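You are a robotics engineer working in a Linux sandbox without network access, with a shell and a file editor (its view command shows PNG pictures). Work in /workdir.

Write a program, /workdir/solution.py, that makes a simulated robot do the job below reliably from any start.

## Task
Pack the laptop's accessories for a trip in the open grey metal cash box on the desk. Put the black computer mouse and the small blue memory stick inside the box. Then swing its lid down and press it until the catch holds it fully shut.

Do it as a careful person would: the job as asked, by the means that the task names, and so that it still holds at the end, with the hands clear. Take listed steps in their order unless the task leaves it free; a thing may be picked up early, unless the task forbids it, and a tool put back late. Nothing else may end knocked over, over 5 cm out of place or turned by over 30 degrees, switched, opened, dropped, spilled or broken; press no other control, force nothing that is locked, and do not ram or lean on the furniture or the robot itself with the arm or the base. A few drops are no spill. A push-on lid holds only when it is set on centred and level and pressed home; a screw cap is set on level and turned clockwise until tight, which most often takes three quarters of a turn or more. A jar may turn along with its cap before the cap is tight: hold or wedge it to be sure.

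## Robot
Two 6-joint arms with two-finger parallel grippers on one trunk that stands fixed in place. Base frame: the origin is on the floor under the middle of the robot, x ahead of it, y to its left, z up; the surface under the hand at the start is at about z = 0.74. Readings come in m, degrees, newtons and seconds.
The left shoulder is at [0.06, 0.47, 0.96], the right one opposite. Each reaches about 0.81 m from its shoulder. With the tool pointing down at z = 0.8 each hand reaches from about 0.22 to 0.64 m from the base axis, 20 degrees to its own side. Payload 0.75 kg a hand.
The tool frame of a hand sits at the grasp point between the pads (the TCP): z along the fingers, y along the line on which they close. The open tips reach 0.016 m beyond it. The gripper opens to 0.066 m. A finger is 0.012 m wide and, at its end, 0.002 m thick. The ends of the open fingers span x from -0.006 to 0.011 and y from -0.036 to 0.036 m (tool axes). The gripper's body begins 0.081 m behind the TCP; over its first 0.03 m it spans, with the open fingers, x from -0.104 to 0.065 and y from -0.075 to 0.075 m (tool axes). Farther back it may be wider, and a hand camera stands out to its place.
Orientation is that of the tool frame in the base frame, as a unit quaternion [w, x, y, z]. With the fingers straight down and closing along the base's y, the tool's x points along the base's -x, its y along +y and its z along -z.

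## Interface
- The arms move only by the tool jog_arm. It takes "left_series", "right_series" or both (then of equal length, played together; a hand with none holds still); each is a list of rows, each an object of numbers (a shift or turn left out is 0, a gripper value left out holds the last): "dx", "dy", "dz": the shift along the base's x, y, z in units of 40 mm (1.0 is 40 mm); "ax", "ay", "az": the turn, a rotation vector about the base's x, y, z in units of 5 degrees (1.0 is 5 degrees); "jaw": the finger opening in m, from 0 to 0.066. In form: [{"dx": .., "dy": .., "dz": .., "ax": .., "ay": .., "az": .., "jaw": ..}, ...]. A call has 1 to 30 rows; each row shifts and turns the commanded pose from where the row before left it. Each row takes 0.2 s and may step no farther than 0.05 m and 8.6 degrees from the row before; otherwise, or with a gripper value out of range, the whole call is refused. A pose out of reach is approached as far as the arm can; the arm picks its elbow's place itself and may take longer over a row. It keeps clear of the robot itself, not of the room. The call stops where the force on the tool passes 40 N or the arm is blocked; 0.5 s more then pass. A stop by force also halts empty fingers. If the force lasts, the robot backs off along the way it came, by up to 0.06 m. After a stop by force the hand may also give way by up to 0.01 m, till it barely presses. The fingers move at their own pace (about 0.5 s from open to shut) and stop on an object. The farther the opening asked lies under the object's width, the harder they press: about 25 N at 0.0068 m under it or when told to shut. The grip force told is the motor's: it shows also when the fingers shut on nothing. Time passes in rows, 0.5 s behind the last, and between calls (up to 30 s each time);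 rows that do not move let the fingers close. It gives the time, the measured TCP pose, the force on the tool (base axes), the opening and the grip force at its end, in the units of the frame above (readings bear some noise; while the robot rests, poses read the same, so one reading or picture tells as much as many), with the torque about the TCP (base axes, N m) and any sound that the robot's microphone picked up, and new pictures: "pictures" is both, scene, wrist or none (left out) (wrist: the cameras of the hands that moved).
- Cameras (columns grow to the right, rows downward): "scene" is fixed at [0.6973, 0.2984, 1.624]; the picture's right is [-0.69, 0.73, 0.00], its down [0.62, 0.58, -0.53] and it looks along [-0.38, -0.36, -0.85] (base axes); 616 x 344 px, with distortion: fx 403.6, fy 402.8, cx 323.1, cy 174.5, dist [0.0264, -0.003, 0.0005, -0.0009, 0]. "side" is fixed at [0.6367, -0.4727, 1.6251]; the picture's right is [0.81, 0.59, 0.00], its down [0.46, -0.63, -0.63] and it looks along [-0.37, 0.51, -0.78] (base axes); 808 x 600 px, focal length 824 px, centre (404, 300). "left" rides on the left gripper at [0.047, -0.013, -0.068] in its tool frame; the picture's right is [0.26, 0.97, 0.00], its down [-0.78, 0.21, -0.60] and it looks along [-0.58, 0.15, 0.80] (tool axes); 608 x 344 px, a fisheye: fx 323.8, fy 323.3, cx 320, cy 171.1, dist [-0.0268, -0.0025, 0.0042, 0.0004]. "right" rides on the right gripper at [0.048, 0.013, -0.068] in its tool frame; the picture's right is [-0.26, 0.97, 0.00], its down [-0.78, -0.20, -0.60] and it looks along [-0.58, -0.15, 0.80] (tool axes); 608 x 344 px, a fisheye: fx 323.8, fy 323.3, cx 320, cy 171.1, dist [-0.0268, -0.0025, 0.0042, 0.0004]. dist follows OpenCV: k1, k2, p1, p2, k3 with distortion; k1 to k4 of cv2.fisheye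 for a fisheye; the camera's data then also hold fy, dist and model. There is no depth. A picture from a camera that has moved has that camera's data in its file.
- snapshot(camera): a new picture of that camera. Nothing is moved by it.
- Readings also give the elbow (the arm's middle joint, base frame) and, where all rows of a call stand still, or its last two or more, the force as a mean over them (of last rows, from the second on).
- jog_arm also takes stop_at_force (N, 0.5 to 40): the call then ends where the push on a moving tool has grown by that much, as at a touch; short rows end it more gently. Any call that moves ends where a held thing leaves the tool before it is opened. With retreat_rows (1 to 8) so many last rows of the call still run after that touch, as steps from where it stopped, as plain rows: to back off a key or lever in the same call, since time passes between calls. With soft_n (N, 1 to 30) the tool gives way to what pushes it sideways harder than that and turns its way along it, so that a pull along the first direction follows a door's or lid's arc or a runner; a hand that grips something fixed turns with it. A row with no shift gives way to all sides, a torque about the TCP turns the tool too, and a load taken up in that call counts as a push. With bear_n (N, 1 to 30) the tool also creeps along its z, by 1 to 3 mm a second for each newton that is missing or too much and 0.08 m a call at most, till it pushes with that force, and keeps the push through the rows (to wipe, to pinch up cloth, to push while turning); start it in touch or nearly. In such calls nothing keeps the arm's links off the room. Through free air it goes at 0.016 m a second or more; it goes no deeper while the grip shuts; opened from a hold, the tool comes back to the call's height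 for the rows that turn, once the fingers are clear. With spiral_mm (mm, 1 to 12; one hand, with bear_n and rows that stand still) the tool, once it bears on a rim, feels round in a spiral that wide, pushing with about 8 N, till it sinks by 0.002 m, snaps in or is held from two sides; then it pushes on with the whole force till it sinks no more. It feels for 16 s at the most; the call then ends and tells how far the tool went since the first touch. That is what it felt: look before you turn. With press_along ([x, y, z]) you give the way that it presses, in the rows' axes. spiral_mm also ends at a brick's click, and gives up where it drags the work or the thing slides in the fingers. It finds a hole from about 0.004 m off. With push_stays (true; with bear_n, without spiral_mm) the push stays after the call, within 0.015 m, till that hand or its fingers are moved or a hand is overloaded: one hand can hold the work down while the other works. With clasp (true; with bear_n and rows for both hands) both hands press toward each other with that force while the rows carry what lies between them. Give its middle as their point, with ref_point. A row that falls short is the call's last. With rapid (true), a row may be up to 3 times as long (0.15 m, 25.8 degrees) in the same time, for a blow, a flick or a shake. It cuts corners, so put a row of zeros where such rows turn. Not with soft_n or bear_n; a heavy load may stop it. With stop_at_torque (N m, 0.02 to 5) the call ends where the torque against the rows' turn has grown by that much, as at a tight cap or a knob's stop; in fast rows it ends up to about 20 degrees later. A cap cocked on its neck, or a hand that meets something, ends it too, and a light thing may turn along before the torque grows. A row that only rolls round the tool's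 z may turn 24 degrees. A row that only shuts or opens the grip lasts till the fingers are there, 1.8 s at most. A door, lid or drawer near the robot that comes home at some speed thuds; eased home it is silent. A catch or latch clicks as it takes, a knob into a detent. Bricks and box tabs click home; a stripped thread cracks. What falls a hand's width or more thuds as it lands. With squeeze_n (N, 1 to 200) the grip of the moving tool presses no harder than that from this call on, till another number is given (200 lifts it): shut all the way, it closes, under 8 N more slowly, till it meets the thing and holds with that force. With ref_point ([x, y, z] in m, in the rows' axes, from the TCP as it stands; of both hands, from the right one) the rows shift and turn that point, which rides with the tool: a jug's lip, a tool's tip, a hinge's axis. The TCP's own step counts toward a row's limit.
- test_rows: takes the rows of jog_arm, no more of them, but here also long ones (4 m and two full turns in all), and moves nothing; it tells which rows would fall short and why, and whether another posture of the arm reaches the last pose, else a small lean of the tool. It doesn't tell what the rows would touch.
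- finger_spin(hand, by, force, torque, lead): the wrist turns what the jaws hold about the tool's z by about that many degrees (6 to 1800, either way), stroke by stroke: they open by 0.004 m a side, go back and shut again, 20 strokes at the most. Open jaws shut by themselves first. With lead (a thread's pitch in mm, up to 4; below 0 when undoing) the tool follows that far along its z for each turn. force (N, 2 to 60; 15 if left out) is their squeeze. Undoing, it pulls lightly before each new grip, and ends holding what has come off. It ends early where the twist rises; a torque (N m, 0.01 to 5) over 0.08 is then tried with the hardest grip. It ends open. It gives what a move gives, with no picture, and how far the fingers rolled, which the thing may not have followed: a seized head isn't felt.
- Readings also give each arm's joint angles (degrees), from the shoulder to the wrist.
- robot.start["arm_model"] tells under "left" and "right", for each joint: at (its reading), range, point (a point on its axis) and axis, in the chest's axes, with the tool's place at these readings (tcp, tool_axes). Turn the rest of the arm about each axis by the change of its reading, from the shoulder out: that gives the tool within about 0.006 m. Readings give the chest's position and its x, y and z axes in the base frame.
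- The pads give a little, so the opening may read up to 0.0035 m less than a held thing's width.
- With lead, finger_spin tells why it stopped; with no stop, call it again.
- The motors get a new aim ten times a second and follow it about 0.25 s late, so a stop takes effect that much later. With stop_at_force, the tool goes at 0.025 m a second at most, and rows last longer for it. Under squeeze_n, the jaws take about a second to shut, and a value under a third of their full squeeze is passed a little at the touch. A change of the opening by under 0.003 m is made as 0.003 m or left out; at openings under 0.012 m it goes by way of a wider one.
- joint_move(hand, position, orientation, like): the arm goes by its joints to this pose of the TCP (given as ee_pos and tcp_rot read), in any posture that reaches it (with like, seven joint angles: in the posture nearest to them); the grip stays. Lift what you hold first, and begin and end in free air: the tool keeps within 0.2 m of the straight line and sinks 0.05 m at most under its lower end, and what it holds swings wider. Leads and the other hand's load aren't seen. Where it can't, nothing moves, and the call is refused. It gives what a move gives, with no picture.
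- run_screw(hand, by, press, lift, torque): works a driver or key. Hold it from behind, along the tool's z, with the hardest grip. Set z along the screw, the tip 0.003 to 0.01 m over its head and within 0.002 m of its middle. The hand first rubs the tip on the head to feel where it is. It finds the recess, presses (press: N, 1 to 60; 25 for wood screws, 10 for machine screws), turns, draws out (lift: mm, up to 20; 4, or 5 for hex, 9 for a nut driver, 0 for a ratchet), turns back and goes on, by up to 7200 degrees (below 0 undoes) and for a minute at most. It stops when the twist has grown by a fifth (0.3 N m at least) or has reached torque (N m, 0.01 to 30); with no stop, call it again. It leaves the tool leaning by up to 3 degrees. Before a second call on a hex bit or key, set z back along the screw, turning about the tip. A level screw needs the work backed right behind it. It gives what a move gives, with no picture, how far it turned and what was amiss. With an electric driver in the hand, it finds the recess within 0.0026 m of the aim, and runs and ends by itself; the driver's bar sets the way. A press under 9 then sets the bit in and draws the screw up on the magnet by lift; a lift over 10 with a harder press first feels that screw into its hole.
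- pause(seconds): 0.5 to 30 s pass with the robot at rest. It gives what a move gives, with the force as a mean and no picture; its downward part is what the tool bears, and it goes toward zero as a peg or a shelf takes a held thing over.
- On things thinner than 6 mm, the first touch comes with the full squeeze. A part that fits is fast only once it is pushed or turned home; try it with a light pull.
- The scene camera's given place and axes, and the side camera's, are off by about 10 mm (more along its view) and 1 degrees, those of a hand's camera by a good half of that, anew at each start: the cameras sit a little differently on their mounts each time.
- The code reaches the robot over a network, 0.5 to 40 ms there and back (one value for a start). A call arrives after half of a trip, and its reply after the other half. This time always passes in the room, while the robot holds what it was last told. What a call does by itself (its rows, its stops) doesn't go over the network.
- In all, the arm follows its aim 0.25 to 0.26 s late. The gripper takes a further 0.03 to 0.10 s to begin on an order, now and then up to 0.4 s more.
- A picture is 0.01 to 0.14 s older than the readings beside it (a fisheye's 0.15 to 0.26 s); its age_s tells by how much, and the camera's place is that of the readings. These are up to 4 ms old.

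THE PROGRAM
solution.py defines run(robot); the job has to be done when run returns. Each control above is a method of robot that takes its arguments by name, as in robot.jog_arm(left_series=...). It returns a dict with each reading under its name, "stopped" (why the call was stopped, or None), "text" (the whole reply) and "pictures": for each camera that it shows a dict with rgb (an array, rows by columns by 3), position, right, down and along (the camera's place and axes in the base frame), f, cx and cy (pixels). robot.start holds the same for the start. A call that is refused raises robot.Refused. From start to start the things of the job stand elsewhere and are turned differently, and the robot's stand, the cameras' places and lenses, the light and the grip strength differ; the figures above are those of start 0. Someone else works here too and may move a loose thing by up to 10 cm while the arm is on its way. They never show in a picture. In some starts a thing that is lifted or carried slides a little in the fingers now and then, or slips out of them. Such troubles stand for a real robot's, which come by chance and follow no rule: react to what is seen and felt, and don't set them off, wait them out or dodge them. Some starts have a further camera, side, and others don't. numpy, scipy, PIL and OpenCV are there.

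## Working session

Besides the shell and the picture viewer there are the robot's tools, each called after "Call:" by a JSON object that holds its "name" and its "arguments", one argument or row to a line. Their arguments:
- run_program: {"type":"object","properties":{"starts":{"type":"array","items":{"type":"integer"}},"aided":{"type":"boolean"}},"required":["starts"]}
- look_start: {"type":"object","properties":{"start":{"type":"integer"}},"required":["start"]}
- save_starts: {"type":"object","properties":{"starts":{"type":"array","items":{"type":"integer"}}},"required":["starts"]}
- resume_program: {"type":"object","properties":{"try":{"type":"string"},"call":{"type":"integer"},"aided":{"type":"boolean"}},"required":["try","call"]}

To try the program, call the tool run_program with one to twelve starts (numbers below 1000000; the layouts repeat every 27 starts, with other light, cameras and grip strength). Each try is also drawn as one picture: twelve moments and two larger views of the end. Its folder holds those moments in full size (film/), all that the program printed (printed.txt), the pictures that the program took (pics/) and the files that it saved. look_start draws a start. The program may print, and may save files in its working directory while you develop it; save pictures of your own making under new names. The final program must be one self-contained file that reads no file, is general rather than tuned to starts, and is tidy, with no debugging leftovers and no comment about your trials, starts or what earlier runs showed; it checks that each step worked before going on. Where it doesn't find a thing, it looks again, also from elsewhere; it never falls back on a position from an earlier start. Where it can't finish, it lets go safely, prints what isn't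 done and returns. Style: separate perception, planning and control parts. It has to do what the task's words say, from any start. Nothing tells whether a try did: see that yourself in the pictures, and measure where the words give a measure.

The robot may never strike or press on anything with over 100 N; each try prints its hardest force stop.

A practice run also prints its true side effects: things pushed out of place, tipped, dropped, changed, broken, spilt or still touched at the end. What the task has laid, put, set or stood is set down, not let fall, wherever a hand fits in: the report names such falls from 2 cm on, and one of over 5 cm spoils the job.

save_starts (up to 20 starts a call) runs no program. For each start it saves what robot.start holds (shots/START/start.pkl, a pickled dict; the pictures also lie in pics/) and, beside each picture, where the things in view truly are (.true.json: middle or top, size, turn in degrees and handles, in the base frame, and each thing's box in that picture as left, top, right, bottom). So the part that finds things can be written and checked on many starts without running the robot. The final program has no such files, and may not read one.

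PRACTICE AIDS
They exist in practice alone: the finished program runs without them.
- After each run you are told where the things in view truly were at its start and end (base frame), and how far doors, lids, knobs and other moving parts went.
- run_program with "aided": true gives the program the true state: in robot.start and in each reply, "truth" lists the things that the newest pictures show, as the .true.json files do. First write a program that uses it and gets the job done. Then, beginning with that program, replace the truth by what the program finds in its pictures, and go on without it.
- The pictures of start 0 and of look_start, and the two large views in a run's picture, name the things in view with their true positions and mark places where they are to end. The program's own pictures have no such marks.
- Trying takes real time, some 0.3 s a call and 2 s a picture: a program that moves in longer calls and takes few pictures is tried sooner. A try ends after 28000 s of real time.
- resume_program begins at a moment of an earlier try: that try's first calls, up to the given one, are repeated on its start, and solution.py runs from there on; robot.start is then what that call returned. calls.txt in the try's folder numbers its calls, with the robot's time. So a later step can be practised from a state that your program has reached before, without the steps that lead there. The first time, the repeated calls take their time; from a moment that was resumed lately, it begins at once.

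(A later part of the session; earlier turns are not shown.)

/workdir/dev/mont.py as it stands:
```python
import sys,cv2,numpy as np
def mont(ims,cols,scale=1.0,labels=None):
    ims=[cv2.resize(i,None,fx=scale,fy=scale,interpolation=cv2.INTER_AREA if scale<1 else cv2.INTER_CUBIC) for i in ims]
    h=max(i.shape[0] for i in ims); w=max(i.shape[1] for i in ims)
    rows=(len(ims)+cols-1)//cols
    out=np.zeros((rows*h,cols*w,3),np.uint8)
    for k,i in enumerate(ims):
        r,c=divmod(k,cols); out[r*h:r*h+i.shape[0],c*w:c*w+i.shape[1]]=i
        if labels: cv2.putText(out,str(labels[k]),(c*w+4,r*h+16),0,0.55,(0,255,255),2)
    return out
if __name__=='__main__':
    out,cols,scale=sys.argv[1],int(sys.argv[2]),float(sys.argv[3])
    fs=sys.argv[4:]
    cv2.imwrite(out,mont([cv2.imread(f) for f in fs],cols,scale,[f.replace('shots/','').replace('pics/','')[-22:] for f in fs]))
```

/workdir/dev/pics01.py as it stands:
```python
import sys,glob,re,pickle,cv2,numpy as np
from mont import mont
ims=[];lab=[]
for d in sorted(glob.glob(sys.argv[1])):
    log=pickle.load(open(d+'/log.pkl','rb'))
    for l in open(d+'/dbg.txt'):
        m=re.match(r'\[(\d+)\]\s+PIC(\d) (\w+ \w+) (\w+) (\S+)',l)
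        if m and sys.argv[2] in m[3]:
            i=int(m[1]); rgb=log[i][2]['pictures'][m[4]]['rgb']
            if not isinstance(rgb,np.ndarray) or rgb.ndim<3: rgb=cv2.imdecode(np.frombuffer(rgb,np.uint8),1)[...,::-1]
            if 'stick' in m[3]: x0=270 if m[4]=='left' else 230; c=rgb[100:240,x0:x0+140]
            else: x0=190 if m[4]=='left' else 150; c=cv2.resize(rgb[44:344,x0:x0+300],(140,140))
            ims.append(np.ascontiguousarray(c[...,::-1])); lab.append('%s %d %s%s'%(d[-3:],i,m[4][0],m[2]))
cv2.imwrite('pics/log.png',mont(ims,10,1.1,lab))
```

Call:
{"name": "run_program", "arguments": {
  "starts": [223,234,227,226,211,228,217,218,230,231,235,239]
}}

```text
start 223: the program ran to its end; ended at 402 s after 296 calls; force stops 0; side effects: none; picture: runs/027_start223/film.png
truly, at the start (base frame, m): computer mouse middle [0.57, 0.154, 0.757], turned 130.0 degrees; cash box top [0.429, -0.119, 0.744], turned -179.0 degrees; memory stick middle [0.312, 0.138, 0.744], turned 13.0 degrees; cash box lid middle [0.431, -0.249, 0.874], turned to 105.0 degrees (shut 0.0, open 105.0); cash box middle [0.429, -0.119, 0.766], turned -179.0 degrees
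truly, at the end (base frame, m): computer mouse middle [0.394, -0.119, 0.761], turned 91.0 degrees; cash box top [0.429, -0.119, 0.744], turned -179.0 degrees; memory stick middle [0.49, -0.125, 0.748], turned 150.0 degrees; cash box lid middle [0.429, -0.117, 0.816], turned to -0.0 degrees (shut 0.0, open 105.0)
truly, parts that move: cash box lid turns from 0 (shut) to 105 (open) degrees: 105 at the start, -0 to 105 on the way, -0 at the end; laptop enter key slides from 0 (shut) to 1 (open) mm: -0 at the start, -0 to -0 on the way, -0 at the end; laptop delete key slides from 0 (shut) to 1 (open) mm: -0 at the start, -0 to -0 on the way, -0 at the end; laptop power button slides from 0 (shut) to 1 (open) mm: -0 at the start, -0 to -0 on the way, -0 at the end; laptop semicolon key slides from 0 (shut) to 1 (open) mm: -0 at the start, -0 to -0 on the way, -0 at the end; laptop period key slides from 0 (shut) to 1 (open) mm: -0 at the start, -0 to -0 on the way, -0 at the end; laptop p key slides from 0 (shut) to 1 (open) mm: -0 at the start, -0 to -0 on the way, -0 at the end; laptop zero key slides from 0 (shut) to 1 (open) mm: -0 at the start, -0 to -0 on the way, -0 at the end
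Trying again: the computer mouse is not where it was expected.
Done: the mouse and the memory stick are in the box and its lid is shut.

start 234: the program ran to its end; ended at 224 s after 161 calls; force stops 0; side effects: none; picture: runs/027_start234/film.png
truly, at the start (base frame, m): computer mouse middle [0.353, 0.101, 0.757], turned 7.0 degrees; cash box top [0.333, -0.114, 0.744], turned -104.0 degrees; memory stick middle [0.23, 0.113, 0.744], turned 47.0 degrees; cash box lid middle [0.459, -0.145, 0.874], turned to 105.0 degrees (shut 0.0, open 105.0); cash box middle [0.333, -0.114, 0.766], turned -104.0 degrees; laptop enter key middle [0.457, 0.242, 0.757], slid to -0.0 (shut 0.0, open 0.001); laptop period key middle [0.434, 0.288, 0.757], slid to -0.0 (shut 0.0, open 0.001); laptop semicolon key middle [0.457, 0.277, 0.757], slid to -0.0 (shut 0.0, open 0.001); laptop delete key middle [0.502, 0.238, 0.757], slid to -0.0 (shut 0.0, open 0.001); laptop comma key middle [0.434, 0.311, 0.757], slid to -0.0 (shut 0.0, open 0.001); laptop p key middle [0.479, 0.277, 0.757], slid to -0.0 (shut 0.0, open 0.001); laptop l key middle [0.457, 0.299, 0.757], slid to -0.0 (shut 0.0, open 0.001); laptop power button middle [0.532, 0.22, 0.757], slid to -0.0 (shut 0.0, open 0.001); laptop zero key middle [0.502, 0.277, 0.757], slid to -0.0 (shut 0.0, open 0.001); laptop o key middle [0.479, 0.299, 0.757], slid to -0.0 (shut 0.0, open 0.001); laptop m key middle [0.434, 0.333, 0.757], slid to -0.0 (shut 0.0, open 0.001)
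truly, at the end (base frame, m): computer mouse middle [0.342, -0.074, 0.761], turned -58.0 degrees; cash box top [0.333, -0.114, 0.744], turned -104.0 degrees; memory stick middle [0.324, -0.167, 0.748], turned 107.0 degrees; cash box lid middle [0.331, -0.113, 0.816], turned to -0.0 degrees (shut 0.0, open 105.0); tied cable hank middle [0.486, -0.726, 0.778], turned -29.0 degrees; tied cable hank middle [0.42, -0.835, 0.763], turned -30.0 degrees
truly, parts that move: cash box lid turns from 0 (shut) to 105 (open) degrees: 105 at the start, -0 to 105 on the way, -0 at the end; laptop enter key slides from 0 (shut) to 1 (open) mm: -0 at the start, -0 to -0 on the way, -0 at the end; laptop period key slides from 0 (shut) to 1 (open) mm: -0 at the start, -0 to -0 on the way, -0 at the end; laptop semicolon key slides from 0 (shut) to 1 (open) mm: -0 at the start, -0 to -0 on the way, -0 at the end; laptop delete key slides from 0 (shut) to 1 (open) mm: -0 at the start, -0 to -0 on the way, -0 at the end; laptop comma key slides from 0 (shut) to 1 (open) mm: -0 at the start, -0 to -0 on the way, -0 at the end; laptop p key slides from 0 (shut) to 1 (open) mm: -0 at the start, -0 to -0 on the way, -0 at the end; laptop l key slides from 0 (shut) to 1 (open) mm: -0 at the start, -0 to -0 on the way, -0 at the end
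Done: the mouse and the memory stick are in the box and its lid is shut.

start 227: the program ran to its end; ended at 279 s after 213 calls; force stops 0; side effects: none; picture: runs/027_start227/film.png
truly, at the start (base frame, m): computer mouse middle [0.475, 0.077, 0.757], turned -172.0 degrees; cash box top [0.34, -0.124, 0.744], turned -118.0 degrees; memory stick middle [0.238, 0.19, 0.744], turned 77.0 degrees; cash box lid middle [0.455, -0.185, 0.874], turned to 105.0 degrees (shut 0.0, open 105.0); cash box middle [0.34, -0.124, 0.766], turned -118.0 degrees; laptop enter key middle [0.457, 0.242, 0.757], slid to -0.0 (shut 0.0, open 0.001); laptop period key middle [0.434, 0.288, 0.757], slid to -0.0 (shut 0.0, open 0.001); laptop semicolon key middle [0.457, 0.277, 0.757], slid to -0.0 (shut 0.0, open 0.001); laptop delete key middle [0.502, 0.238, 0.757], slid to -0.0 (shut 0.0, open 0.001); laptop comma key middle [0.434, 0.311, 0.757], slid to -0.0 (shut 0.0, open 0.001); laptop p key middle [0.479, 0.277, 0.757], slid to -0.0 (shut 0.0, open 0.001); laptop l key middle [0.457, 0.299, 0.757], slid to -0.0 (shut 0.0, open 0.001); laptop power button middle [0.532, 0.22, 0.757], slid to -0.0 (shut 0.0, open 0.001)
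truly, at the end (base frame, m): computer mouse middle [0.352, -0.092, 0.761], turned 146.0 degrees; memory stick middle [0.307, -0.174, 0.748], turned 118.0 degrees; cash box lid middle [0.338, -0.123, 0.816], turned to -0.0 degrees (shut 0.0, open 105.0); tied cable hank middle [0.486, -0.726, 0.778], turned -29.0 degrees; laptop shift key middle [0.434, 0.495, 0.757], slid to -0.0 (shut 0.0, open 0.001); tied cable hank middle [0.42, -0.835, 0.763], turned -30.0 degrees; tied cable hank middle [0.484, -0.722, 0.758], turned -34.0 degrees
truly, parts that move: cash box lid turns from 0 (shut) to 105 (open) degrees: 105 at the start, -0 to 105 on the way, -0 at the end; laptop enter key slides from 0 (shut) to 1 (open) mm: -0 at the start, -0 to -0 on the way, -0 at the end; laptop period key slides from 0 (shut) to 1 (open) mm: -0 at the start, -0 to -0 on the way, -0 at the end; laptop semicolon key slides from 0 (shut) to 1 (open) mm: -0 at the start, -0 to -0 on the way, -0 at the end; laptop delete key slides from 0 (shut) to 1 (open) mm: -0 at the start, -0 to -0 on the way, -0 at the end; laptop comma key slides from 0 (shut) to 1 (open) mm: -0 at the start, -0 to -0 on the way, -0 at the end; laptop p key slides from 0 (shut) to 1 (open) mm: -0 at the start, -0 to -0 on the way, -0 at the end; laptop l key slides from 0 (shut) to 1 (open) mm: -0 at the start, -0 to -0 on the way, -0 at the end
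Done: the mouse and the memory stick are in the box and its lid is shut.

start 226: the program ran to its end; ended at 523 s after 403 calls; force stops 0; side effects: none; picture: runs/027_start226/film.png
truly, at the start (base frame, m): computer mouse middle [0.426, 0.046, 0.757], turned 153.0 degrees; cash box top [0.371, -0.166, 0.744], turned -40.0 degrees; memory stick middle [0.321, 0.054, 0.744], turned -39.0 degrees; cash box lid middle [0.455, -0.066, 0.874], turned to 105.0 degrees (shut 0.0, open 105.0); laptop enter key middle [0.407, 0.192, 0.757], slid to -0.0 (shut 0.0, open 0.001); cash box middle [0.371, -0.166, 0.766], turned -40.0 degrees; laptop period key middle [0.384, 0.238, 0.757], slid to -0.0 (shut 0.0, open 0.001); laptop delete key middle [0.452, 0.188, 0.757], slid to -0.0 (shut 0.0, open 0.001); laptop semicolon key middle [0.407, 0.227, 0.757], slid to -0.0 (shut 0.0, open 0.001); laptop power button middle [0.482, 0.17, 0.757], slid to -0.0 (shut 0.0, open 0.001); laptop p key middle [0.429, 0.227, 0.757], slid to -0.0 (shut 0.0, open 0.001); laptop comma key middle [0.384, 0.261, 0.757], slid to -0.0 (shut 0.0, open 0.001); laptop l key middle [0.407, 0.249, 0.757], slid to -0.0 (shut 0.0, open 0.001); laptop zero key middle [0.452, 0.227, 0.757], slid to -0.0 (shut 0.0, open 0.001); laptop o key middle [0.429, 0.249, 0.757], slid to -0.0 (shut 0.0, open 0.001); laptop k key middle [0.407, 0.272, 0.757], slid to -0.0 (shut 0.0, open 0.001)
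truly, at the end (base frame, m): computer mouse middle [0.334, -0.132, 0.761], turned 130.0 degrees; cash box top [0.371, -0.166, 0.744], turned -40.0 degrees; memory stick middle [0.415, -0.188, 0.748], turned 96.0 degrees; cash box lid middle [0.37, -0.168, 0.816], turned to -0.0 degrees (shut 0.0, open 105.0); document envelope middle [0.494, 0.721, 0.962], turned -89.0 degrees; stuffed envelope middle [0.505, 0.726, 0.967], turned -93.0 degrees; magazine middle [0.504, 0.722, 0.955], turned -89.0 degrees; agenda middle [0.502, 0.717, 0.947], turned -89.0 degrees; report middle [0.503, 0.723, 0.937], turned -88.0 degrees; document envelope middle [0.491, 0.724, 0.895], turned -91.0 degrees; stuffed envelope middle [0.494, 0.735, 0.901], turned -87.0 degrees; report middle [0.504, 0.734, 0.885], turned -88.0 degrees; time book middle [0.503, 0.723, 0.875], turned -88.0 degrees; stuffed envelope middle [0.496, 0.728, 0.843], turned -91.0 degrees; magazine middle [0.503, 0.715, 0.837], turned -88.0 degrees; diary middle [0.495, 0.725, 0.828], turned -90.0 degrees
truly, parts that move: cash box lid turns from 0 (shut) to 105 (open) degrees: 105 at the start, -0 to 105 on the way, -0 at the end; laptop enter key slides from 0 (shut) to 1 (open) mm: -0 at the start, -0 to -0 on the way, -0 at the end; laptop period key slides from 0 (shut) to 1 (open) mm: -0 at the start, -0 to -0 on the way, -0 at the end; laptop delete key slides from 0 (shut) to 1 (open) mm: -0 at the start, -0 to -0 on the way, -0 at the end; laptop semicolon key slides from 0 (shut) to 1 (open) mm: -0 at the start, -0 to -0 on the way, -0 at the end; laptop power button slides from 0 (shut) to 1 (open) mm: -0 at the start, -0 to -0 on the way, -0 at the end; laptop p key slides from 0 (shut) to 1 (open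) mm: -0 at the start, -0 to -0 on the way, -0 at the end; laptop comma key slides from 0 (shut) to 1 (open) mm: -0 at the start, -0 to -0 on the way, -0 at the end
Trying again: the memory stick is not where it was expected.
Done: the mouse and the memory stick are in the box and its lid is shut.

start 211: the program ran to its end; ended at 326 s after 242 calls; force stops 0; side effects: none; picture: runs/027_start211/film.png
truly, at the start (base frame, m): computer mouse middle [0.559, 0.126, 0.757], turned 158.0 degrees; cash box top [0.321, -0.072, 0.744], turned 4.0 degrees; memory stick middle [0.403, 0.128, 0.744], turned 113.0 degrees; cash box lid middle [0.312, 0.057, 0.874], turned to 105.0 degrees (shut 0.0, open 105.0); cash box middle [0.321, -0.072, 0.766], turned 4.0 degrees; laptop enter key middle [0.457, 0.242, 0.757], slid to -0.0 (shut 0.0, open 0.001); laptop period key middle [0.434, 0.288, 0.757], slid to -0.0 (shut 0.0, open 0.001); laptop semicolon key middle [0.457, 0.277, 0.757], slid to -0.0 (shut 0.0, open 0.001); laptop comma key middle [0.434, 0.311, 0.757], slid to -0.0 (shut 0.0, open 0.001); laptop delete key middle [0.502, 0.238, 0.757], slid to -0.0 (shut 0.0, open 0.001); laptop l key middle [0.457, 0.299, 0.757], slid to -0.0 (shut 0.0, open 0.001); laptop p key middle [0.479, 0.277, 0.757], slid to -0.0 (shut 0.0, open 0.001); laptop m key middle [0.434, 0.333, 0.757], slid to -0.0 (shut 0.0, open 0.001); laptop o key middle [0.479, 0.299, 0.757], slid to -0.0 (shut 0.0, open 0.001); laptop k key middle [0.457, 0.322, 0.757], slid to -0.0 (shut 0.0, open 0.001); laptop zero key middle [0.502, 0.277, 0.757], slid to -0.0 (shut 0.0, open 0.001)
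truly, at the end (base frame, m): memory stick middle [0.364, -0.069, 0.748], turned 93.0 degrees; cash box lid middle [0.321, -0.075, 0.816], turned to -0.0 degrees (shut 0.0, open 105.0); document envelope middle [0.544, 0.771, 0.962], turned -89.0 degrees; stuffed envelope middle [0.555, 0.776, 0.967], turned -93.0 degrees; agenda middle [0.552, 0.767, 0.947], turned -89.0 degrees; magazine middle [0.554, 0.772, 0.955], turned -89.0 degrees; report middle [0.553, 0.773, 0.937], turned -88.0 degrees; document envelope middle [0.541, 0.774, 0.895], turned -91.0 degrees; stuffed envelope middle [0.544, 0.785, 0.901], turned -87.0 degrees; tied cable hank middle [0.486, -0.726, 0.778], turned -29.0 degrees; report middle [0.554, 0.784, 0.885], turned -88.0 degrees; time book middle [0.553, 0.773, 0.875], turned -88.0 degrees; laptop shift key middle [0.434, 0.495, 0.757], slid to -0.0 (shut 0.0, open 0.001); tied cable hank middle [0.42, -0.835, 0.763], turned -30.0 degrees
truly, parts that move: cash box lid turns from 0 (shut) to 105 (open) degrees: 105 at the start, -0 to 105 on the way, -0 at the end; laptop enter key slides from 0 (shut) to 1 (open) mm: -0 at the start, -0 to -0 on the way, -0 at the end; laptop period key slides from 0 (shut) to 1 (open) mm: -0 at the start, -0 to -0 on the way, -0 at the end; laptop semicolon key slides from 0 (shut) to 1 (open) mm: -0 at the start, -0 to -0 on the way, -0 at the end; laptop comma key slides from 0 (shut) to 1 (open) mm: -0 at the start, -0 to -0 on the way, -0 at the end; laptop delete key slides from 0 (shut) to 1 (open) mm: -0 at the start, -0 to -0 on the way, -0 at the end; laptop l key slides from 0 (shut) to 1 (open) mm: -0 at the start, -0 to -0 on the way, -0 at the end; laptop p key slides from 0 (shut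) to 1 (open) mm: -0 at the start, -0 to -0 on the way, -0 at the end
Trying again: the computer mouse is not where it was expected.
Done: the mouse and the memory stick are in the box and its lid is shut.

start 228: the program ran to its end; ended at 420 s after 315 calls; force stops 0; side effects: none; picture: runs/027_start228/film.png
truly, at the start (base frame, m): computer mouse middle [0.389, 0.095, 0.757], turned -82.0 degrees; cash box top [0.399, -0.132, 0.744], turned 155.0 degrees; memory stick middle [0.237, 0.085, 0.744], turned 110.0 degrees; cash box lid middle [0.343, -0.249, 0.874], turned to 105.0 degrees (shut 0.0, open 105.0); cash box middle [0.399, -0.132, 0.766], turned 155.0 degrees; laptop enter key middle [0.457, 0.242, 0.757], slid to -0.0 (shut 0.0, open 0.001); laptop period key middle [0.434, 0.288, 0.757], slid to -0.0 (shut 0.0, open 0.001); laptop semicolon key middle [0.457, 0.277, 0.757], slid to -0.0 (shut 0.0, open 0.001); laptop delete key middle [0.502, 0.238, 0.757], slid to -0.0 (shut 0.0, open 0.001); laptop p key middle [0.479, 0.277, 0.757], slid to -0.0 (shut 0.0, open 0.001); laptop power button middle [0.532, 0.22, 0.757], slid to -0.0 (shut 0.0, open 0.001); laptop comma key middle [0.434, 0.311, 0.757], slid to -0.0 (shut 0.0, open 0.001); laptop l key middle [0.457, 0.299, 0.757], slid to -0.0 (shut 0.0, open 0.001); laptop zero key middle [0.502, 0.277, 0.757], slid to -0.0 (shut 0.0, open 0.001); laptop o key middle [0.479, 0.299, 0.757], slid to -0.0 (shut 0.0, open 0.001); laptop m key middle [0.434, 0.333, 0.757], slid to -0.0 (shut 0.0, open 0.001)
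truly, at the end (base frame, m): computer mouse middle [0.366, -0.109, 0.761], turned -74.0 degrees; cash box top [0.399, -0.132, 0.744], turned 155.0 degrees; memory stick middle [0.45, -0.156, 0.748], turned -74.0 degrees; cash box lid middle [0.4, -0.13, 0.816], turned to -0.0 degrees (shut 0.0, open 105.0); document envelope middle [0.541, 0.774, 0.895], turned -91.0 degrees; tied cable hank middle [0.486, -0.726, 0.778], turned -29.0 degrees; report middle [0.554, 0.784, 0.885], turned -88.0 degrees; time book middle [0.553, 0.773, 0.875], turned -88.0 degrees; laptop shift key middle [0.434, 0.495, 0.757], slid to -0.0 (shut 0.0, open 0.001)
truly, parts that move: cash box lid turns from 0 (shut) to 105 (open) degrees: 105 at the start, -0 to 105 on the way, -0 at the end; laptop enter key slides from 0 (shut) to 1 (open) mm: -0 at the start, -0 to -0 on the way, -0 at the end; laptop period key slides from 0 (shut) to 1 (open) mm: -0 at the start, -0 to -0 on the way, -0 at the end; laptop semicolon key slides from 0 (shut) to 1 (open) mm: -0 at the start, -0 to -0 on the way, -0 at the end; laptop delete key slides from 0 (shut) to 1 (open) mm: -0 at the start, -0 to -0 on the way, -0 at the end; laptop p key slides from 0 (shut) to 1 (open) mm: -0 at the start, -0 to -0 on the way, -0 at the end; laptop power button slides from 0 (shut) to 1 (open) mm: -0 at the start, -0 to -0 on the way, -0 at the end; laptop comma key slides from 0 (shut) to 1 (open) mm: -0 at the start, -0 to -0 on the way, -0 at the end
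Trying again: the right arm stopped in row 5 (right hand): the held thing left the tool.
Done: the mouse and the memory stick are in the box and its lid is shut.

start 217: the program ran to its end; ended at 304 s after 213 calls; force stops 0; side effects: none; picture: runs/027_start217/film.png
truly, at the start (base frame, m): computer mouse middle [0.537, 0.156, 0.757], turned -107.0 degrees; cash box top [0.454, -0.048, 0.744], turned -159.0 degrees; memory stick middle [0.352, 0.152, 0.744], turned 113.0 degrees; cash box lid middle [0.501, -0.169, 0.874], turned to 105.0 degrees (shut 0.0, open 105.0); cash box middle [0.454, -0.048, 0.766], turned -159.0 degrees; laptop enter key middle [0.607, 0.292, 0.757], slid to -0.0 (shut 0.0, open 0.001); laptop period key middle [0.584, 0.338, 0.757], slid to -0.0 (shut 0.0, open 0.001)
truly, at the end (base frame, m): computer mouse middle [0.406, -0.058, 0.761], turned -86.0 degrees; cash box top [0.454, -0.048, 0.744], turned -159.0 degrees; memory stick middle [0.493, -0.042, 0.748], turned 7.0 degrees; cash box lid middle [0.453, -0.046, 0.816], turned to -0.0 degrees (shut 0.0, open 105.0)
truly, parts that move: cash box lid turns from 0 (shut) to 105 (open) degrees: 105 at the start, -0 to 105 on the way, -0 at the end; laptop enter key slides from 0 (shut) to 1 (open) mm: -0 at the start, -0 to -0 on the way, -0 at the end; laptop period key slides from 0 (shut) to 1 (open) mm: -0 at the start, -0 to -0 on the way, -0 at the end; laptop semicolon key slides from 0 (shut) to 1 (open) mm: -0 at the start, -0 to -0 on the way, -0 at the end; laptop delete key slides from 0 (shut) to 1 (open) mm: -0 at the start, -0 to -0 on the way, -0 at the end; laptop comma key slides from 0 (shut) to 1 (open) mm: -0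 at the start, -0 to -0 on the way, -0 at the end; laptop p key slides from 0 (shut) to 1 (open) mm: -0 at the start, -0 to -0 on the way, -0 at the end; laptop l key slides from 0 (shut) to 1 (open) mm: -0 at the start, -0 to -0 on the way, -0 at the end
Trying again: the fingers got no firm grip on the memory stick.
Done: the mouse and the memory stick are in the box and its lid is shut.

start 218: the program ran to its end; ended at 292 s after 226 calls; force stops 0; side effects: none; picture: runs/027_start218/film.png
truly, at the start (base frame, m): computer mouse middle [0.591, 0.126, 0.757], turned -157.0 degrees; cash box top [0.479, -0.075, 0.744], turned 165.0 degrees; memory stick middle [0.312, 0.218, 0.744], turned -105.0 degrees; cash box lid middle [0.445, -0.201, 0.874], turned to 105.0 degrees (shut 0.0, open 105.0); document envelope middle [0.644, 0.771, 0.962], turned -89.0 degrees; stuffed envelope middle [0.655, 0.776, 0.967], turned -93.0 degrees; magazine middle [0.654, 0.772, 0.955], turned -89.0 degrees; agenda middle [0.652, 0.767, 0.947], turned -89.0 degrees; cash box middle [0.479, -0.075, 0.766], turned 165.0 degrees; report middle [0.653, 0.773, 0.937], turned -88.0 degrees; document envelope middle [0.641, 0.774, 0.895], turned -91.0 degrees; stuffed envelope middle [0.644, 0.785, 0.901], turned -87.0 degrees; report middle [0.654, 0.784, 0.885], turned -88.0 degrees; time book middle [0.653, 0.773, 0.875], turned -88.0 degrees; stuffed envelope middle [0.646, 0.778, 0.843], turned -91.0 degrees; magazine middle [0.653, 0.765, 0.837], turned -88.0 degrees
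truly, at the end (base frame, m): computer mouse middle [0.435, -0.059, 0.761], turned 163.0 degrees; memory stick middle [0.52, -0.092, 0.748], turned -13.0 degrees; cash box lid middle [0.48, -0.073, 0.816], turned to -0.0 degrees (shut 0.0, open 105.0)
truly, parts that move: cash box lid turns from 0 (shut) to 105 (open) degrees: 105 at the start, -0 to 105 on the way, -0 at the end; laptop enter key slides from 0 (shut) to 1 (open) mm: -0 at the start, -0 to -0 on the way, -0 at the end; laptop period key slides from 0 (shut) to 1 (open) mm: -0 at the start, -0 to -0 on the way, -0 at the end; laptop semicolon key slides from 0 (shut) to 1 (open) mm: -0 at the start, -0 to -0 on the way, -0 at the end; laptop delete key slides from 0 (shut) to 1 (open) mm: -0 at the start, -0 to -0 on the way, -0 at the end; laptop comma key slides from 0 (shut) to 1 (open) mm: -0 at the start, -0 to -0 on the way, -0 at the end; laptop p key slides from 0 (shut) to 1 (open) mm: -0 at the start, -0 to -0 on the way, -0 at the end; laptop l key slides from 0 (shut) to 1 (open) mm: -0 at the start, -0 to -0 on the way, -0 at the end
Done: the mouse and the memory stick are in the box and its lid is shut.

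start 230: the program ran to its end; ended at 361 s after 277 calls; force stops 0; side effects: none; picture: runs/027_start230/film.png
truly, at the start (base frame, m): computer mouse middle [0.425, 0.086, 0.757], turned -164.0 degrees; cash box top [0.512, -0.134, 0.744], turned -104.0 degrees; memory stick middle [0.314, 0.103, 0.744], turned 155.0 degrees; cash box lid middle [0.638, -0.165, 0.874], turned to 105.0 degrees (shut 0.0, open 105.0); cash box middle [0.512, -0.134, 0.766], turned -104.0 degrees; laptop enter key middle [0.507, 0.242, 0.757], slid to -0.0 (shut 0.0, open 0.001); laptop period key middle [0.484, 0.288, 0.757], slid to -0.0 (shut 0.0, open 0.001); laptop semicolon key middle [0.507, 0.277, 0.757], slid to -0.0 (shut 0.0, open 0.001); laptop comma key middle [0.484, 0.311, 0.757], slid to -0.0 (shut 0.0, open 0.001); laptop delete key middle [0.552, 0.238, 0.757], slid to -0.0 (shut 0.0, open 0.001); laptop l key middle [0.507, 0.299, 0.757], slid to -0.0 (shut 0.0, open 0.001); laptop p key middle [0.529, 0.277, 0.757], slid to -0.0 (shut 0.0, open 0.001)
truly, at the end (base frame, m): computer mouse middle [0.516, -0.105, 0.761], turned 171.0 degrees; cash box top [0.512, -0.134, 0.744], turned -104.0 degrees; memory stick middle [0.492, -0.187, 0.748], turned -59.0 degrees; cash box lid middle [0.51, -0.133, 0.816], turned to -0.0 degrees (shut 0.0, open 105.0)
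truly, parts that move: cash box lid turns from 0 (shut) to 105 (open) degrees: 105 at the start, -0 to 105 on the way, -0 at the end; laptop enter key slides from 0 (shut) to 1 (open) mm: -0 at the start, -0 to -0 on the way, -0 at the end; laptop period key slides from 0 (shut) to 1 (open) mm: -0 at the start, -0 to -0 on the way, -0 at the end; laptop semicolon key slides from 0 (shut) to 1 (open) mm: -0 at the start, -0 to -0 on the way, -0 at the end; laptop comma key slides from 0 (shut) to 1 (open) mm: -0 at the start, -0 to -0 on the way, -0 at the end; laptop delete key slides from 0 (shut) to 1 (open) mm: -0 at the start, -0 to -0 on the way, -0 at the end; laptop l key slides from 0 (shut) to 1 (open) mm: -0 at the start, -0 to -0 on the way, -0 at the end; laptop p key slides from 0 (shut) to 1 (open) mm: -0 at the start, -0 to -0 on the way, -0 at the end
Done: the mouse and the memory stick are in the box and its lid is shut.

start 231: the program ran to its end; ended at 394 s after 298 calls; force stops 0; side effects: none; picture: runs/027_start231/film.png
truly, at the start (base frame, m): computer mouse middle [0.431, 0.063, 0.757], turned -1.0 degrees; cash box top [0.423, -0.173, 0.744], turned 117.0 degrees; memory stick middle [0.248, 0.105, 0.744], turned 179.0 degrees; cash box lid middle [0.307, -0.231, 0.874], turned to 105.0 degrees (shut 0.0, open 105.0); cash box middle [0.423, -0.173, 0.766], turned 117.0 degrees; laptop enter key middle [0.457, 0.192, 0.757], slid to -0.0 (shut 0.0, open 0.001); laptop period key middle [0.434, 0.238, 0.757], slid to -0.0 (shut 0.0, open 0.001); laptop semicolon key middle [0.457, 0.227, 0.757], slid to -0.0 (shut 0.0, open 0.001); laptop delete key middle [0.502, 0.188, 0.757], slid to -0.0 (shut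 0.0, open 0.001); laptop comma key middle [0.434, 0.261, 0.757], slid to -0.0 (shut 0.0, open 0.001); laptop p key middle [0.479, 0.227, 0.757], slid to -0.0 (shut 0.0, open 0.001); laptop l key middle [0.457, 0.249, 0.757], slid to -0.0 (shut 0.0, open 0.001); laptop power button middle [0.532, 0.17, 0.757], slid to -0.0 (shut 0.0, open 0.001); laptop m key middle [0.434, 0.283, 0.757], slid to -0.0 (shut 0.0, open 0.001); laptop o key middle [0.479, 0.249, 0.757], slid to -0.0 (shut 0.0, open 0.001); laptop zero key middle [0.502, 0.227, 0.757], slid to -0.0 (shut 0.0, open 0.001)
truly, at the end (base frame, m): computer mouse middle [0.401, -0.137, 0.761], turned -9.0 degrees; memory stick middle [0.444, -0.216, 0.748], turned 161.0 degrees; cash box lid middle [0.425, -0.172, 0.816], turned to -0.0 degrees (shut 0.0, open 105.0); report middle [0.553, 0.723, 0.937], turned -88.0 degrees; document envelope middle [0.541, 0.724, 0.895], turned -91.0 degrees; stuffed envelope middle [0.544, 0.735, 0.901], turned -87.0 degrees; report middle [0.554, 0.734, 0.885], turned -88.0 degrees; time book middle [0.553, 0.723, 0.875], turned -88.0 degrees; stuffed envelope middle [0.546, 0.728, 0.843], turned -91.0 degrees; tied cable hank middle [0.486, -0.776, 0.778], turned -29.0 degrees
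truly, parts that move: cash box lid turns from 0 (shut) to 105 (open) degrees: 105 at the start, -0 to 105 on the way, -0 at the end; laptop enter key slides from 0 (shut) to 1 (open) mm: -0 at the start, -0 to -0 on the way, -0 at the end; laptop period key slides from 0 (shut) to 1 (open) mm: -0 at the start, -0 to -0 on the way, -0 at the end; laptop semicolon key slides from 0 (shut) to 1 (open) mm: -0 at the start, -0 to -0 on the way, -0 at the end; laptop delete key slides from 0 (shut) to 1 (open) mm: -0 at the start, -0 to -0 on the way, -0 at the end; laptop comma key slides from 0 (shut) to 1 (open) mm: -0 at the start, -0 to -0 on the way, -0 at the end; laptop p key slides from 0 (shut) to 1 (open) mm: -0 at the start, -0 to -0 on the way, -0 at the end; laptop l key slides from 0 (shut) to 1 (open) mm: -0 at the start, -0 to -0 on the way, -0 at the end
Trying again: the computer mouse is not where it was expected.
Done: the mouse and the memory stick are in the box and its lid is shut.

start 235: the program ran to its end; ended at 250 s after 175 calls; force stops 0; side effects: none; picture: runs/027_start235/film.png
truly, at the start (base frame, m): computer mouse middle [0.44, 0.117, 0.757], turned 78.0 degrees; cash box top [0.432, -0.078, 0.744], turned -167.0 degrees; memory stick middle [0.274, 0.145, 0.744], turned -171.0 degrees; cash box lid middle [0.461, -0.205, 0.874], turned to 105.0 degrees (shut 0.0, open 105.0); cash box middle [0.432, -0.078, 0.766], turned -167.0 degrees; laptop enter key middle [0.507, 0.292, 0.757], slid to -0.0 (shut 0.0, open 0.001); laptop period key middle [0.484, 0.338, 0.757], slid to -0.0 (shut 0.0, open 0.001); laptop semicolon key middle [0.507, 0.327, 0.757], slid to -0.0 (shut 0.0, open 0.001)
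truly, at the end (base frame, m): computer mouse middle [0.398, -0.084, 0.761], turned 105.0 degrees; cash box top [0.432, -0.078, 0.744], turned -167.0 degrees; memory stick middle [0.468, -0.063, 0.748], turned -78.0 degrees; cash box lid middle [0.431, -0.076, 0.816], turned to -0.0 degrees (shut 0.0, open 105.0)
truly, parts that move: cash box lid turns from 0 (shut) to 105 (open) degrees: 105 at the start, -0 to 105 on the way, -0 at the end; laptop enter key slides from 0 (shut) to 1 (open) mm: -0 at the start, -0 to -0 on the way, -0 at the end; laptop period key slides from 0 (shut) to 1 (open) mm: -0 at the start, -0 to -0 on the way, -0 at the end; laptop semicolon key slides from 0 (shut) to 1 (open) mm: -0 at the start, -0 to -0 on the way, -0 at the end; laptop delete key slides from 0 (shut) to 1 (open) mm: -0 at the start, -0 to -0 on the way, -0 at the end; laptop power button slides from 0 (shut) to 1 (open) mm: -0 at the start, -0 to -0 on the way, -0 at the end; laptop p key slides from 0 (shut) to 1 (open) mm: -0 at the start, -0 to -0 on the way, -0 at the end; laptop zero key slides from 0 (shut) to 1 (open) mm: -0 at the start, -0 to -0 on the way, -0 at the end
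Trying again: the computer mouse is not where it was expected.
Done: the mouse and the memory stick are in the box and its lid is shut.

start 239: the program ran to its end; ended at 357 s after 283 calls; force stops 0; side effects: none; picture: runs/027_start239/film.png
truly, at the start (base frame, m): computer mouse middle [0.485, 0.123, 0.757], turned 14.0 degrees; cash box top [0.503, -0.173, 0.744], turned -177.0 degrees; memory stick middle [0.227, 0.084, 0.744], turned 3.0 degrees; cash box lid middle [0.509, -0.303, 0.874], turned to 105.0 degrees (shut 0.0, open 105.0); cash box middle [0.503, -0.173, 0.766], turned -177.0 degrees; laptop enter key middle [0.457, 0.242, 0.757], slid to -0.0 (shut 0.0, open 0.001); laptop period key middle [0.434, 0.288, 0.757], slid to -0.0 (shut 0.0, open 0.001); laptop semicolon key middle [0.457, 0.277, 0.757], slid to -0.0 (shut 0.0, open 0.001); laptop delete key middle [0.502, 0.238, 0.757], slid to -0.0 (shut 0.0, open 0.001); laptop comma key middle [0.434, 0.311, 0.757], slid to -0.0 (shut 0.0, open 0.001); laptop p key middle [0.479, 0.277, 0.757], slid to -0.0 (shut 0.0, open 0.001); laptop l key middle [0.457, 0.299, 0.757], slid to -0.0 (shut 0.0, open 0.001); laptop power button middle [0.532, 0.22, 0.757], slid to -0.0 (shut 0.0, open 0.001); laptop zero key middle [0.502, 0.277, 0.757], slid to -0.0 (shut 0.0, open 0.001); laptop o key middle [0.479, 0.299, 0.757], slid to -0.0 (shut 0.0, open 0.001); laptop m key middle [0.434, 0.333, 0.757], slid to -0.0 (shut 0.0, open 0.001)
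truly, at the end (base frame, m): computer mouse middle [0.459, -0.174, 0.761], turned -129.0 degrees; memory stick middle [0.567, -0.171, 0.748], turned 166.0 degrees; cash box lid middle [0.503, -0.171, 0.816], turned to -0.0 degrees (shut 0.0, open 105.0); document envelope middle [0.544, 0.771, 0.962], turned -89.0 degrees; stuffed envelope middle [0.555, 0.776, 0.967], turned -93.0 degrees; tied cable hank middle [0.486, -0.726, 0.778], turned -29.0 degrees; tied cable hank middle [0.42, -0.835, 0.763], turned -30.0 degrees; tied cable hank middle [0.484, -0.722, 0.758], turned -34.0 degrees
truly, parts that move: cash box lid turns from 0 (shut) to 105 (open) degrees: 105 at the start, -0 to 105 on the way, -0 at the end; laptop enter key slides from 0 (shut) to 1 (open) mm: -0 at the start, -0 to -0 on the way, -0 at the end; laptop period key slides from 0 (shut) to 1 (open) mm: -0 at the start, -0 to -0 on the way, -0 at the end; laptop semicolon key slides from 0 (shut) to 1 (open) mm: -0 at the start, -0 to -0 on the way, -0 at the end; laptop delete key slides from 0 (shut) to 1 (open) mm: -0 at the start, -0 to -0 on the way, -0 at the end; laptop comma key slides from 0 (shut) to 1 (open) mm: -0 at the start, -0 to -0 on the way, -0 at the end; laptop p key slides from 0 (shut) to 1 (open) mm: -0 at the start, -0 to -0 on the way, -0 at the end; laptop l key slides from 0 (shut) to 1 (open) mm: -0 at the start, -0 to -0 on the way, -0 at the end
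Done: the mouse and the memory stick are in the box and its lid is shut.
```

```bash
cd /workdir && for s in 217 228 226; do echo "=== $s"; grep -v "skim err\|feel left\|search\|PIC\|options\|box check" runs/027_start$s/dbg.txt | cut -c1-130 | sed -n '2,$p' | grep -v "plan_\|swung\|pressed\|lid \|contents"; done; python dev/pics01.py 'runs/027_*' stick
```

```text
=== 217
[19] computer mouse [0.533 0.158 1.278 0.   ] left [24.  0.] 73
[23]   close [ 4.9 -2.2 -0.   0. ] support 1.00 rise -2 
[26]   close [-1.2  0.7  0.2  0. ] support 1.00 rise 0 
[29]   close [-0.9  0.4  0.2  0. ] support 1.00 rise 0 
[42]   touch short 2.1
[47]   grip 0.0589
[50]   lift 11 0.0589
[52]   lift 77 0.0589
[52]  to [ 4.100e-01 -6.100e-02  7.975e+00  4.000e-03] in box
[73]   rests short 6.1 0.0587
[77]   close [-5.6  2.3 -2.1  0. ] support 1.00 rise 8 
[77] memory stick [0.345 0.159 1.965 0.   ] left [16.  0.] 293
[82]   close [ 4.9 -3.3  1.3  0. ] support 1.00 rise -0 
[85]   close [-2.1 -0.   0.2  0. ] support 1.00 rise -4 
[87]   close [  0.7 -10.    0.3   0. ] support 1.00 rise -4 
[97]   touch short -0.1
[102]   grip 0.0
[102] PRINT Trying again: the fingers got no firm grip on the memory stick.
[109] memory stick [0.351 0.085 1.818 0.   ] right [24.  0.] 284
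[116]   close [5.6 5.5 1.8 0. ] support 1.00 rise -1 
[119]   close [-2.  -1.   0.1  0. ] support 1.00 rise -5 
[121]   close [-0.4 -0.   0.2  0. ] support 1.00 rise -4 
[131]   touch short -0.5
[136]   grip 0.0169
[139]   lift 7 0.0169
[141]   lift 78 0.0169
[141]  to [ 4.980e-01 -3.900e-02  9.545e+00  4.000e-03] in box
[165]   rests short 1.5 0.0167
[169]   close [-1.7 -0.2  0.4  0. ] support 1.00 rise 7 
=== 228
[19] computer mouse [0.389 0.092 1.725 0.   ] left [0. 0.] 279
[23]   close [-1.7 -3.8 -0.5  0. ] support 1.00 rise -2 
[26]   close [-1.1  2.2  0.7  0. ] support 1.00 rise -2 
[28]   close [ 1.1  0.3 -0.2  0. ] support 1.00 rise -1 
[36]   touch short -1.0
[44]   grip 0.0588
[47]   lift 14 0.0588
[49]   lift 78 0.0588
[49]  to [0.345 0.08  3.84  0.   ] relay
[71]   rests short -0.8 0.0588
[75]   close [-3.7  1.1 -0.1  0. ] support 1.00 rise 3 
[75] computer mouse [0.341 0.081 3.839 0.   ] right [16.  0.] 220
[81]   close [3.4 8.7 1.1 0. ] support 1.00 rise -3 
[84]   close [ 1.1 -0.5 -0.4  0. ] support 1.00 rise -1 
[86]   close [-0.3 -0.2  0.2  0. ] support 1.00 rise -2 
[96]   touch short -1.6
[102]   grip 0.0588
[106]   lift 10 0.0588
[107] PRINT Trying again: the right arm stopped in row 5 (right hand): the held thing left the tool.
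[114] computer mouse [0.356 0.09  0.93  0.   ] right [-16.   0.] 53
[122]   close [3.4 9.8 0.9 0. ] support 1.00 rise 3 
[125]   close [-3.3 -4.2  0.4  0. ] support 1.00 rise -2 
[128]   close [-0.5 -0.5 -0.   0. ] support 1.00 rise -1 
[138]   touch short -1.5
[141]   grip 0.0588
[144]   lift 8 0.0588
[146]   lift 78 0.0588
[146]  to [ 3.670e-01 -1.030e-01  8.195e+00  4.000e-03] in box
[168]   rests short -1.7 0.0588
[172]   close [-3.1 -1.8 -2.2  0. ] support 1.00 rise 1 
[172] memory stick [0.236 0.087 1.934 0.   ] left [8. 9.] 291
[180]   close [-1.9 -1.3 -0.2  0. ] support 1.00 rise -4 
[183]   close [-1.2  1.8  0.2  0. ] support 1.00 rise -4 
[185]   close [-0.8  1.  -0.2  0. ] support 1.00 rise -6 
[195]   touch short -1.9
[199]  slide [ 0.038 -0.034  0.164  0.   ]
[212]   close [ 2.4 -4.9  0.7  0. ] support 1.00 rise -1 
[212] memory stick [0.272 0.05  5.249 0.   ] right [8. 0.] 301
[220]   close [1.1 3.9 1.2 0. ] support 1.00 rise -4 
[223]   close [1.  1.9 0.4 0. ] support 1.00 rise -5 
[225]   close [-0.2  0.1  0.2  0. ] support 1.00 rise -6 
[241]   touch short -2.8
[248]   grip 0.0169
[251]   lift 14 0.0168
[253]   lift 75 0.0168
[253]  to [ 4.570e-01 -1.590e-01  8.195e+00  4.000e-03] in box
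[275]   rests short 2.3 0.0168
[279]   close [-3.2  0.5 -1.4  0. ] support 1.00 rise 4 
=== 226
[19] computer mouse [0.424 0.049 2.682 0.   ] left [-16.  18.] 334
[23]   close [-1.4 -0.7 -4.4  0. ] support 0.62 rise 3 
[26]   close [-0.2 -1.2  0.7  0. ] support 0.76 rise 3 
[28]   close [-0.3 -0.1  0.6  0. ] support 0.75 rise 0 
[40]   touch short -1.4
[44]  slide [-0.027  0.008 -0.534  0.   ]
[58]   close [ 1.9 -5.9  7.3  0. ] support 1.00 rise 3 
[58] computer mouse [0.397 0.049 5.363 0.   ] left [24. -9.] 487
[64]   close [-3.7  5.4 -3.1  0. ] support 1.00 rise -3 
[67]   close [ 1.  -4.6 -0.6  0. ] support 1.00 rise 0 
[69]   close [-1.   2.   0.7  0. ] support 1.00 rise -2 
[84]   touch short -3.1
[87]  slide [ 0.027  0.003 -0.423  0.   ]
[100]   close [-3.   2.1  2.9  0. ] support 1.00 rise 4 
[100] computer mouse [0.417 0.057 8.08  0.   ] left [24.  0.] 463
[103]   close [ 2.9 -1.2 -0.1  0. ] support 1.00 rise -1 
[106]   close [-1.4  1.6 -0.   0. ] support 1.00 rise -4 
[108]   close [-0.2 -1.1 -0.3  0. ] support 1.00 rise -2 
[117]   touch short -1.0
[122]   grip 0.0589
[125]   lift 11 0.0589
[126]   lift 68 0.0589
[126]  to [ 3.380e-01 -1.330e-01  8.732e+00  4.000e-03] in box
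[152]   rests short 3.0 0.058
[156]   close [ -4.7   4.8 -10.4   0. ] support 1.00 rise 6 
[156] memory stick [0.324 0.054 2.474 0.   ] left [24.  0.] 142
[160]   close [ 3.9 -3.  -0.7  0. ] support 1.00 rise -4 
[163]   close [-0.4  0.8 -0.2  0. ] support 1.00 rise -3 
[165]   close [-0.   1.6 -0.1  0. ] support 1.00 rise -4 
[174]   touch short -0.5
[181]   grip 0.0167
[183]   lift 10 0.0167
[185]   lift 78 0.0167
[185]  to [0.27  0.055 1.396 0.   ] relay
[206]   rests short 1.0 0.0167
[210]   close [-0.1  2.9  0.4  0. ] support 1.00 rise 1 
[210] memory stick [0.27  0.058 1.404 0.   ] right [0. 0.] 80
[217]   close [1.3 1.3 0.5 0. ] support 1.00 rise -4 
[220]   close [0. 0. 0. 0.] support 0.00 rise 0 
[220] PRINT Trying again: the memory stick is not where it was expected.
[228] memory stick [0.217 0.116 1.634 0.   ] left [  0. -18.] 94
[233]   close [1.4 0.8 0.2 0. ] support 1.00 rise -7 
[236]   close [-0.3  1.5 -1.2  0. ] support 1.00 rise -5 
[238]   close [ 1.4 -1.2  0.1  0. ] support 1.00 rise -5 
[247]   touch short 1.8
[251]  slide [ 0.051 -0.037  0.127  0.   ]
[265]   close [-0.  0.  0.  0.] support 0.00 rise 0 
[270] memory stick [0.208 0.112 1.631 0.   ] right [24. 18.] 273
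[276]   close [ 1.4  1.6 -0.2  0. ] support 1.00 rise -0 
[279]   close [-2.5  1.3  0.1  0. ] support 0.90 rise 3 
[281]   close [ 0.3 -1.  -0.1  0. ] support 1.00 rise 2 
[288]   touch short 7.9
[290]  slide [ 0.038 -0.109 -0.579  0.   ]
[311]   close [-0.3  3.   7.8  0. ] support 0.98 rise 2 
[311] memory stick [0.245 0.008 4.325 0.   ] right [8. 0.] 428
[316]   close [-2.7 -1.1  0.4  0. ] support 1.00 rise -1 
[322]   close [-0.3  0.9 -0.2  0. ] support 1.00 rise 1 
[325]   close [-0.8 -1.1  0.1  0. ] support 1.00 rise -1 
[333]   touch short 3.5
[337]   grip 0.017
[340]   lift 12 0.0167
[342]   lift 79 0.0167
[342]  to [ 4.1500e-01 -1.8200e-01  1.1088e+01  4.0000e-03] in box
[362]   rests short 3.5 0.0167
[366]   close [-0.9 -1.3 -0.   0. ] support 0.96 rise 7 
```

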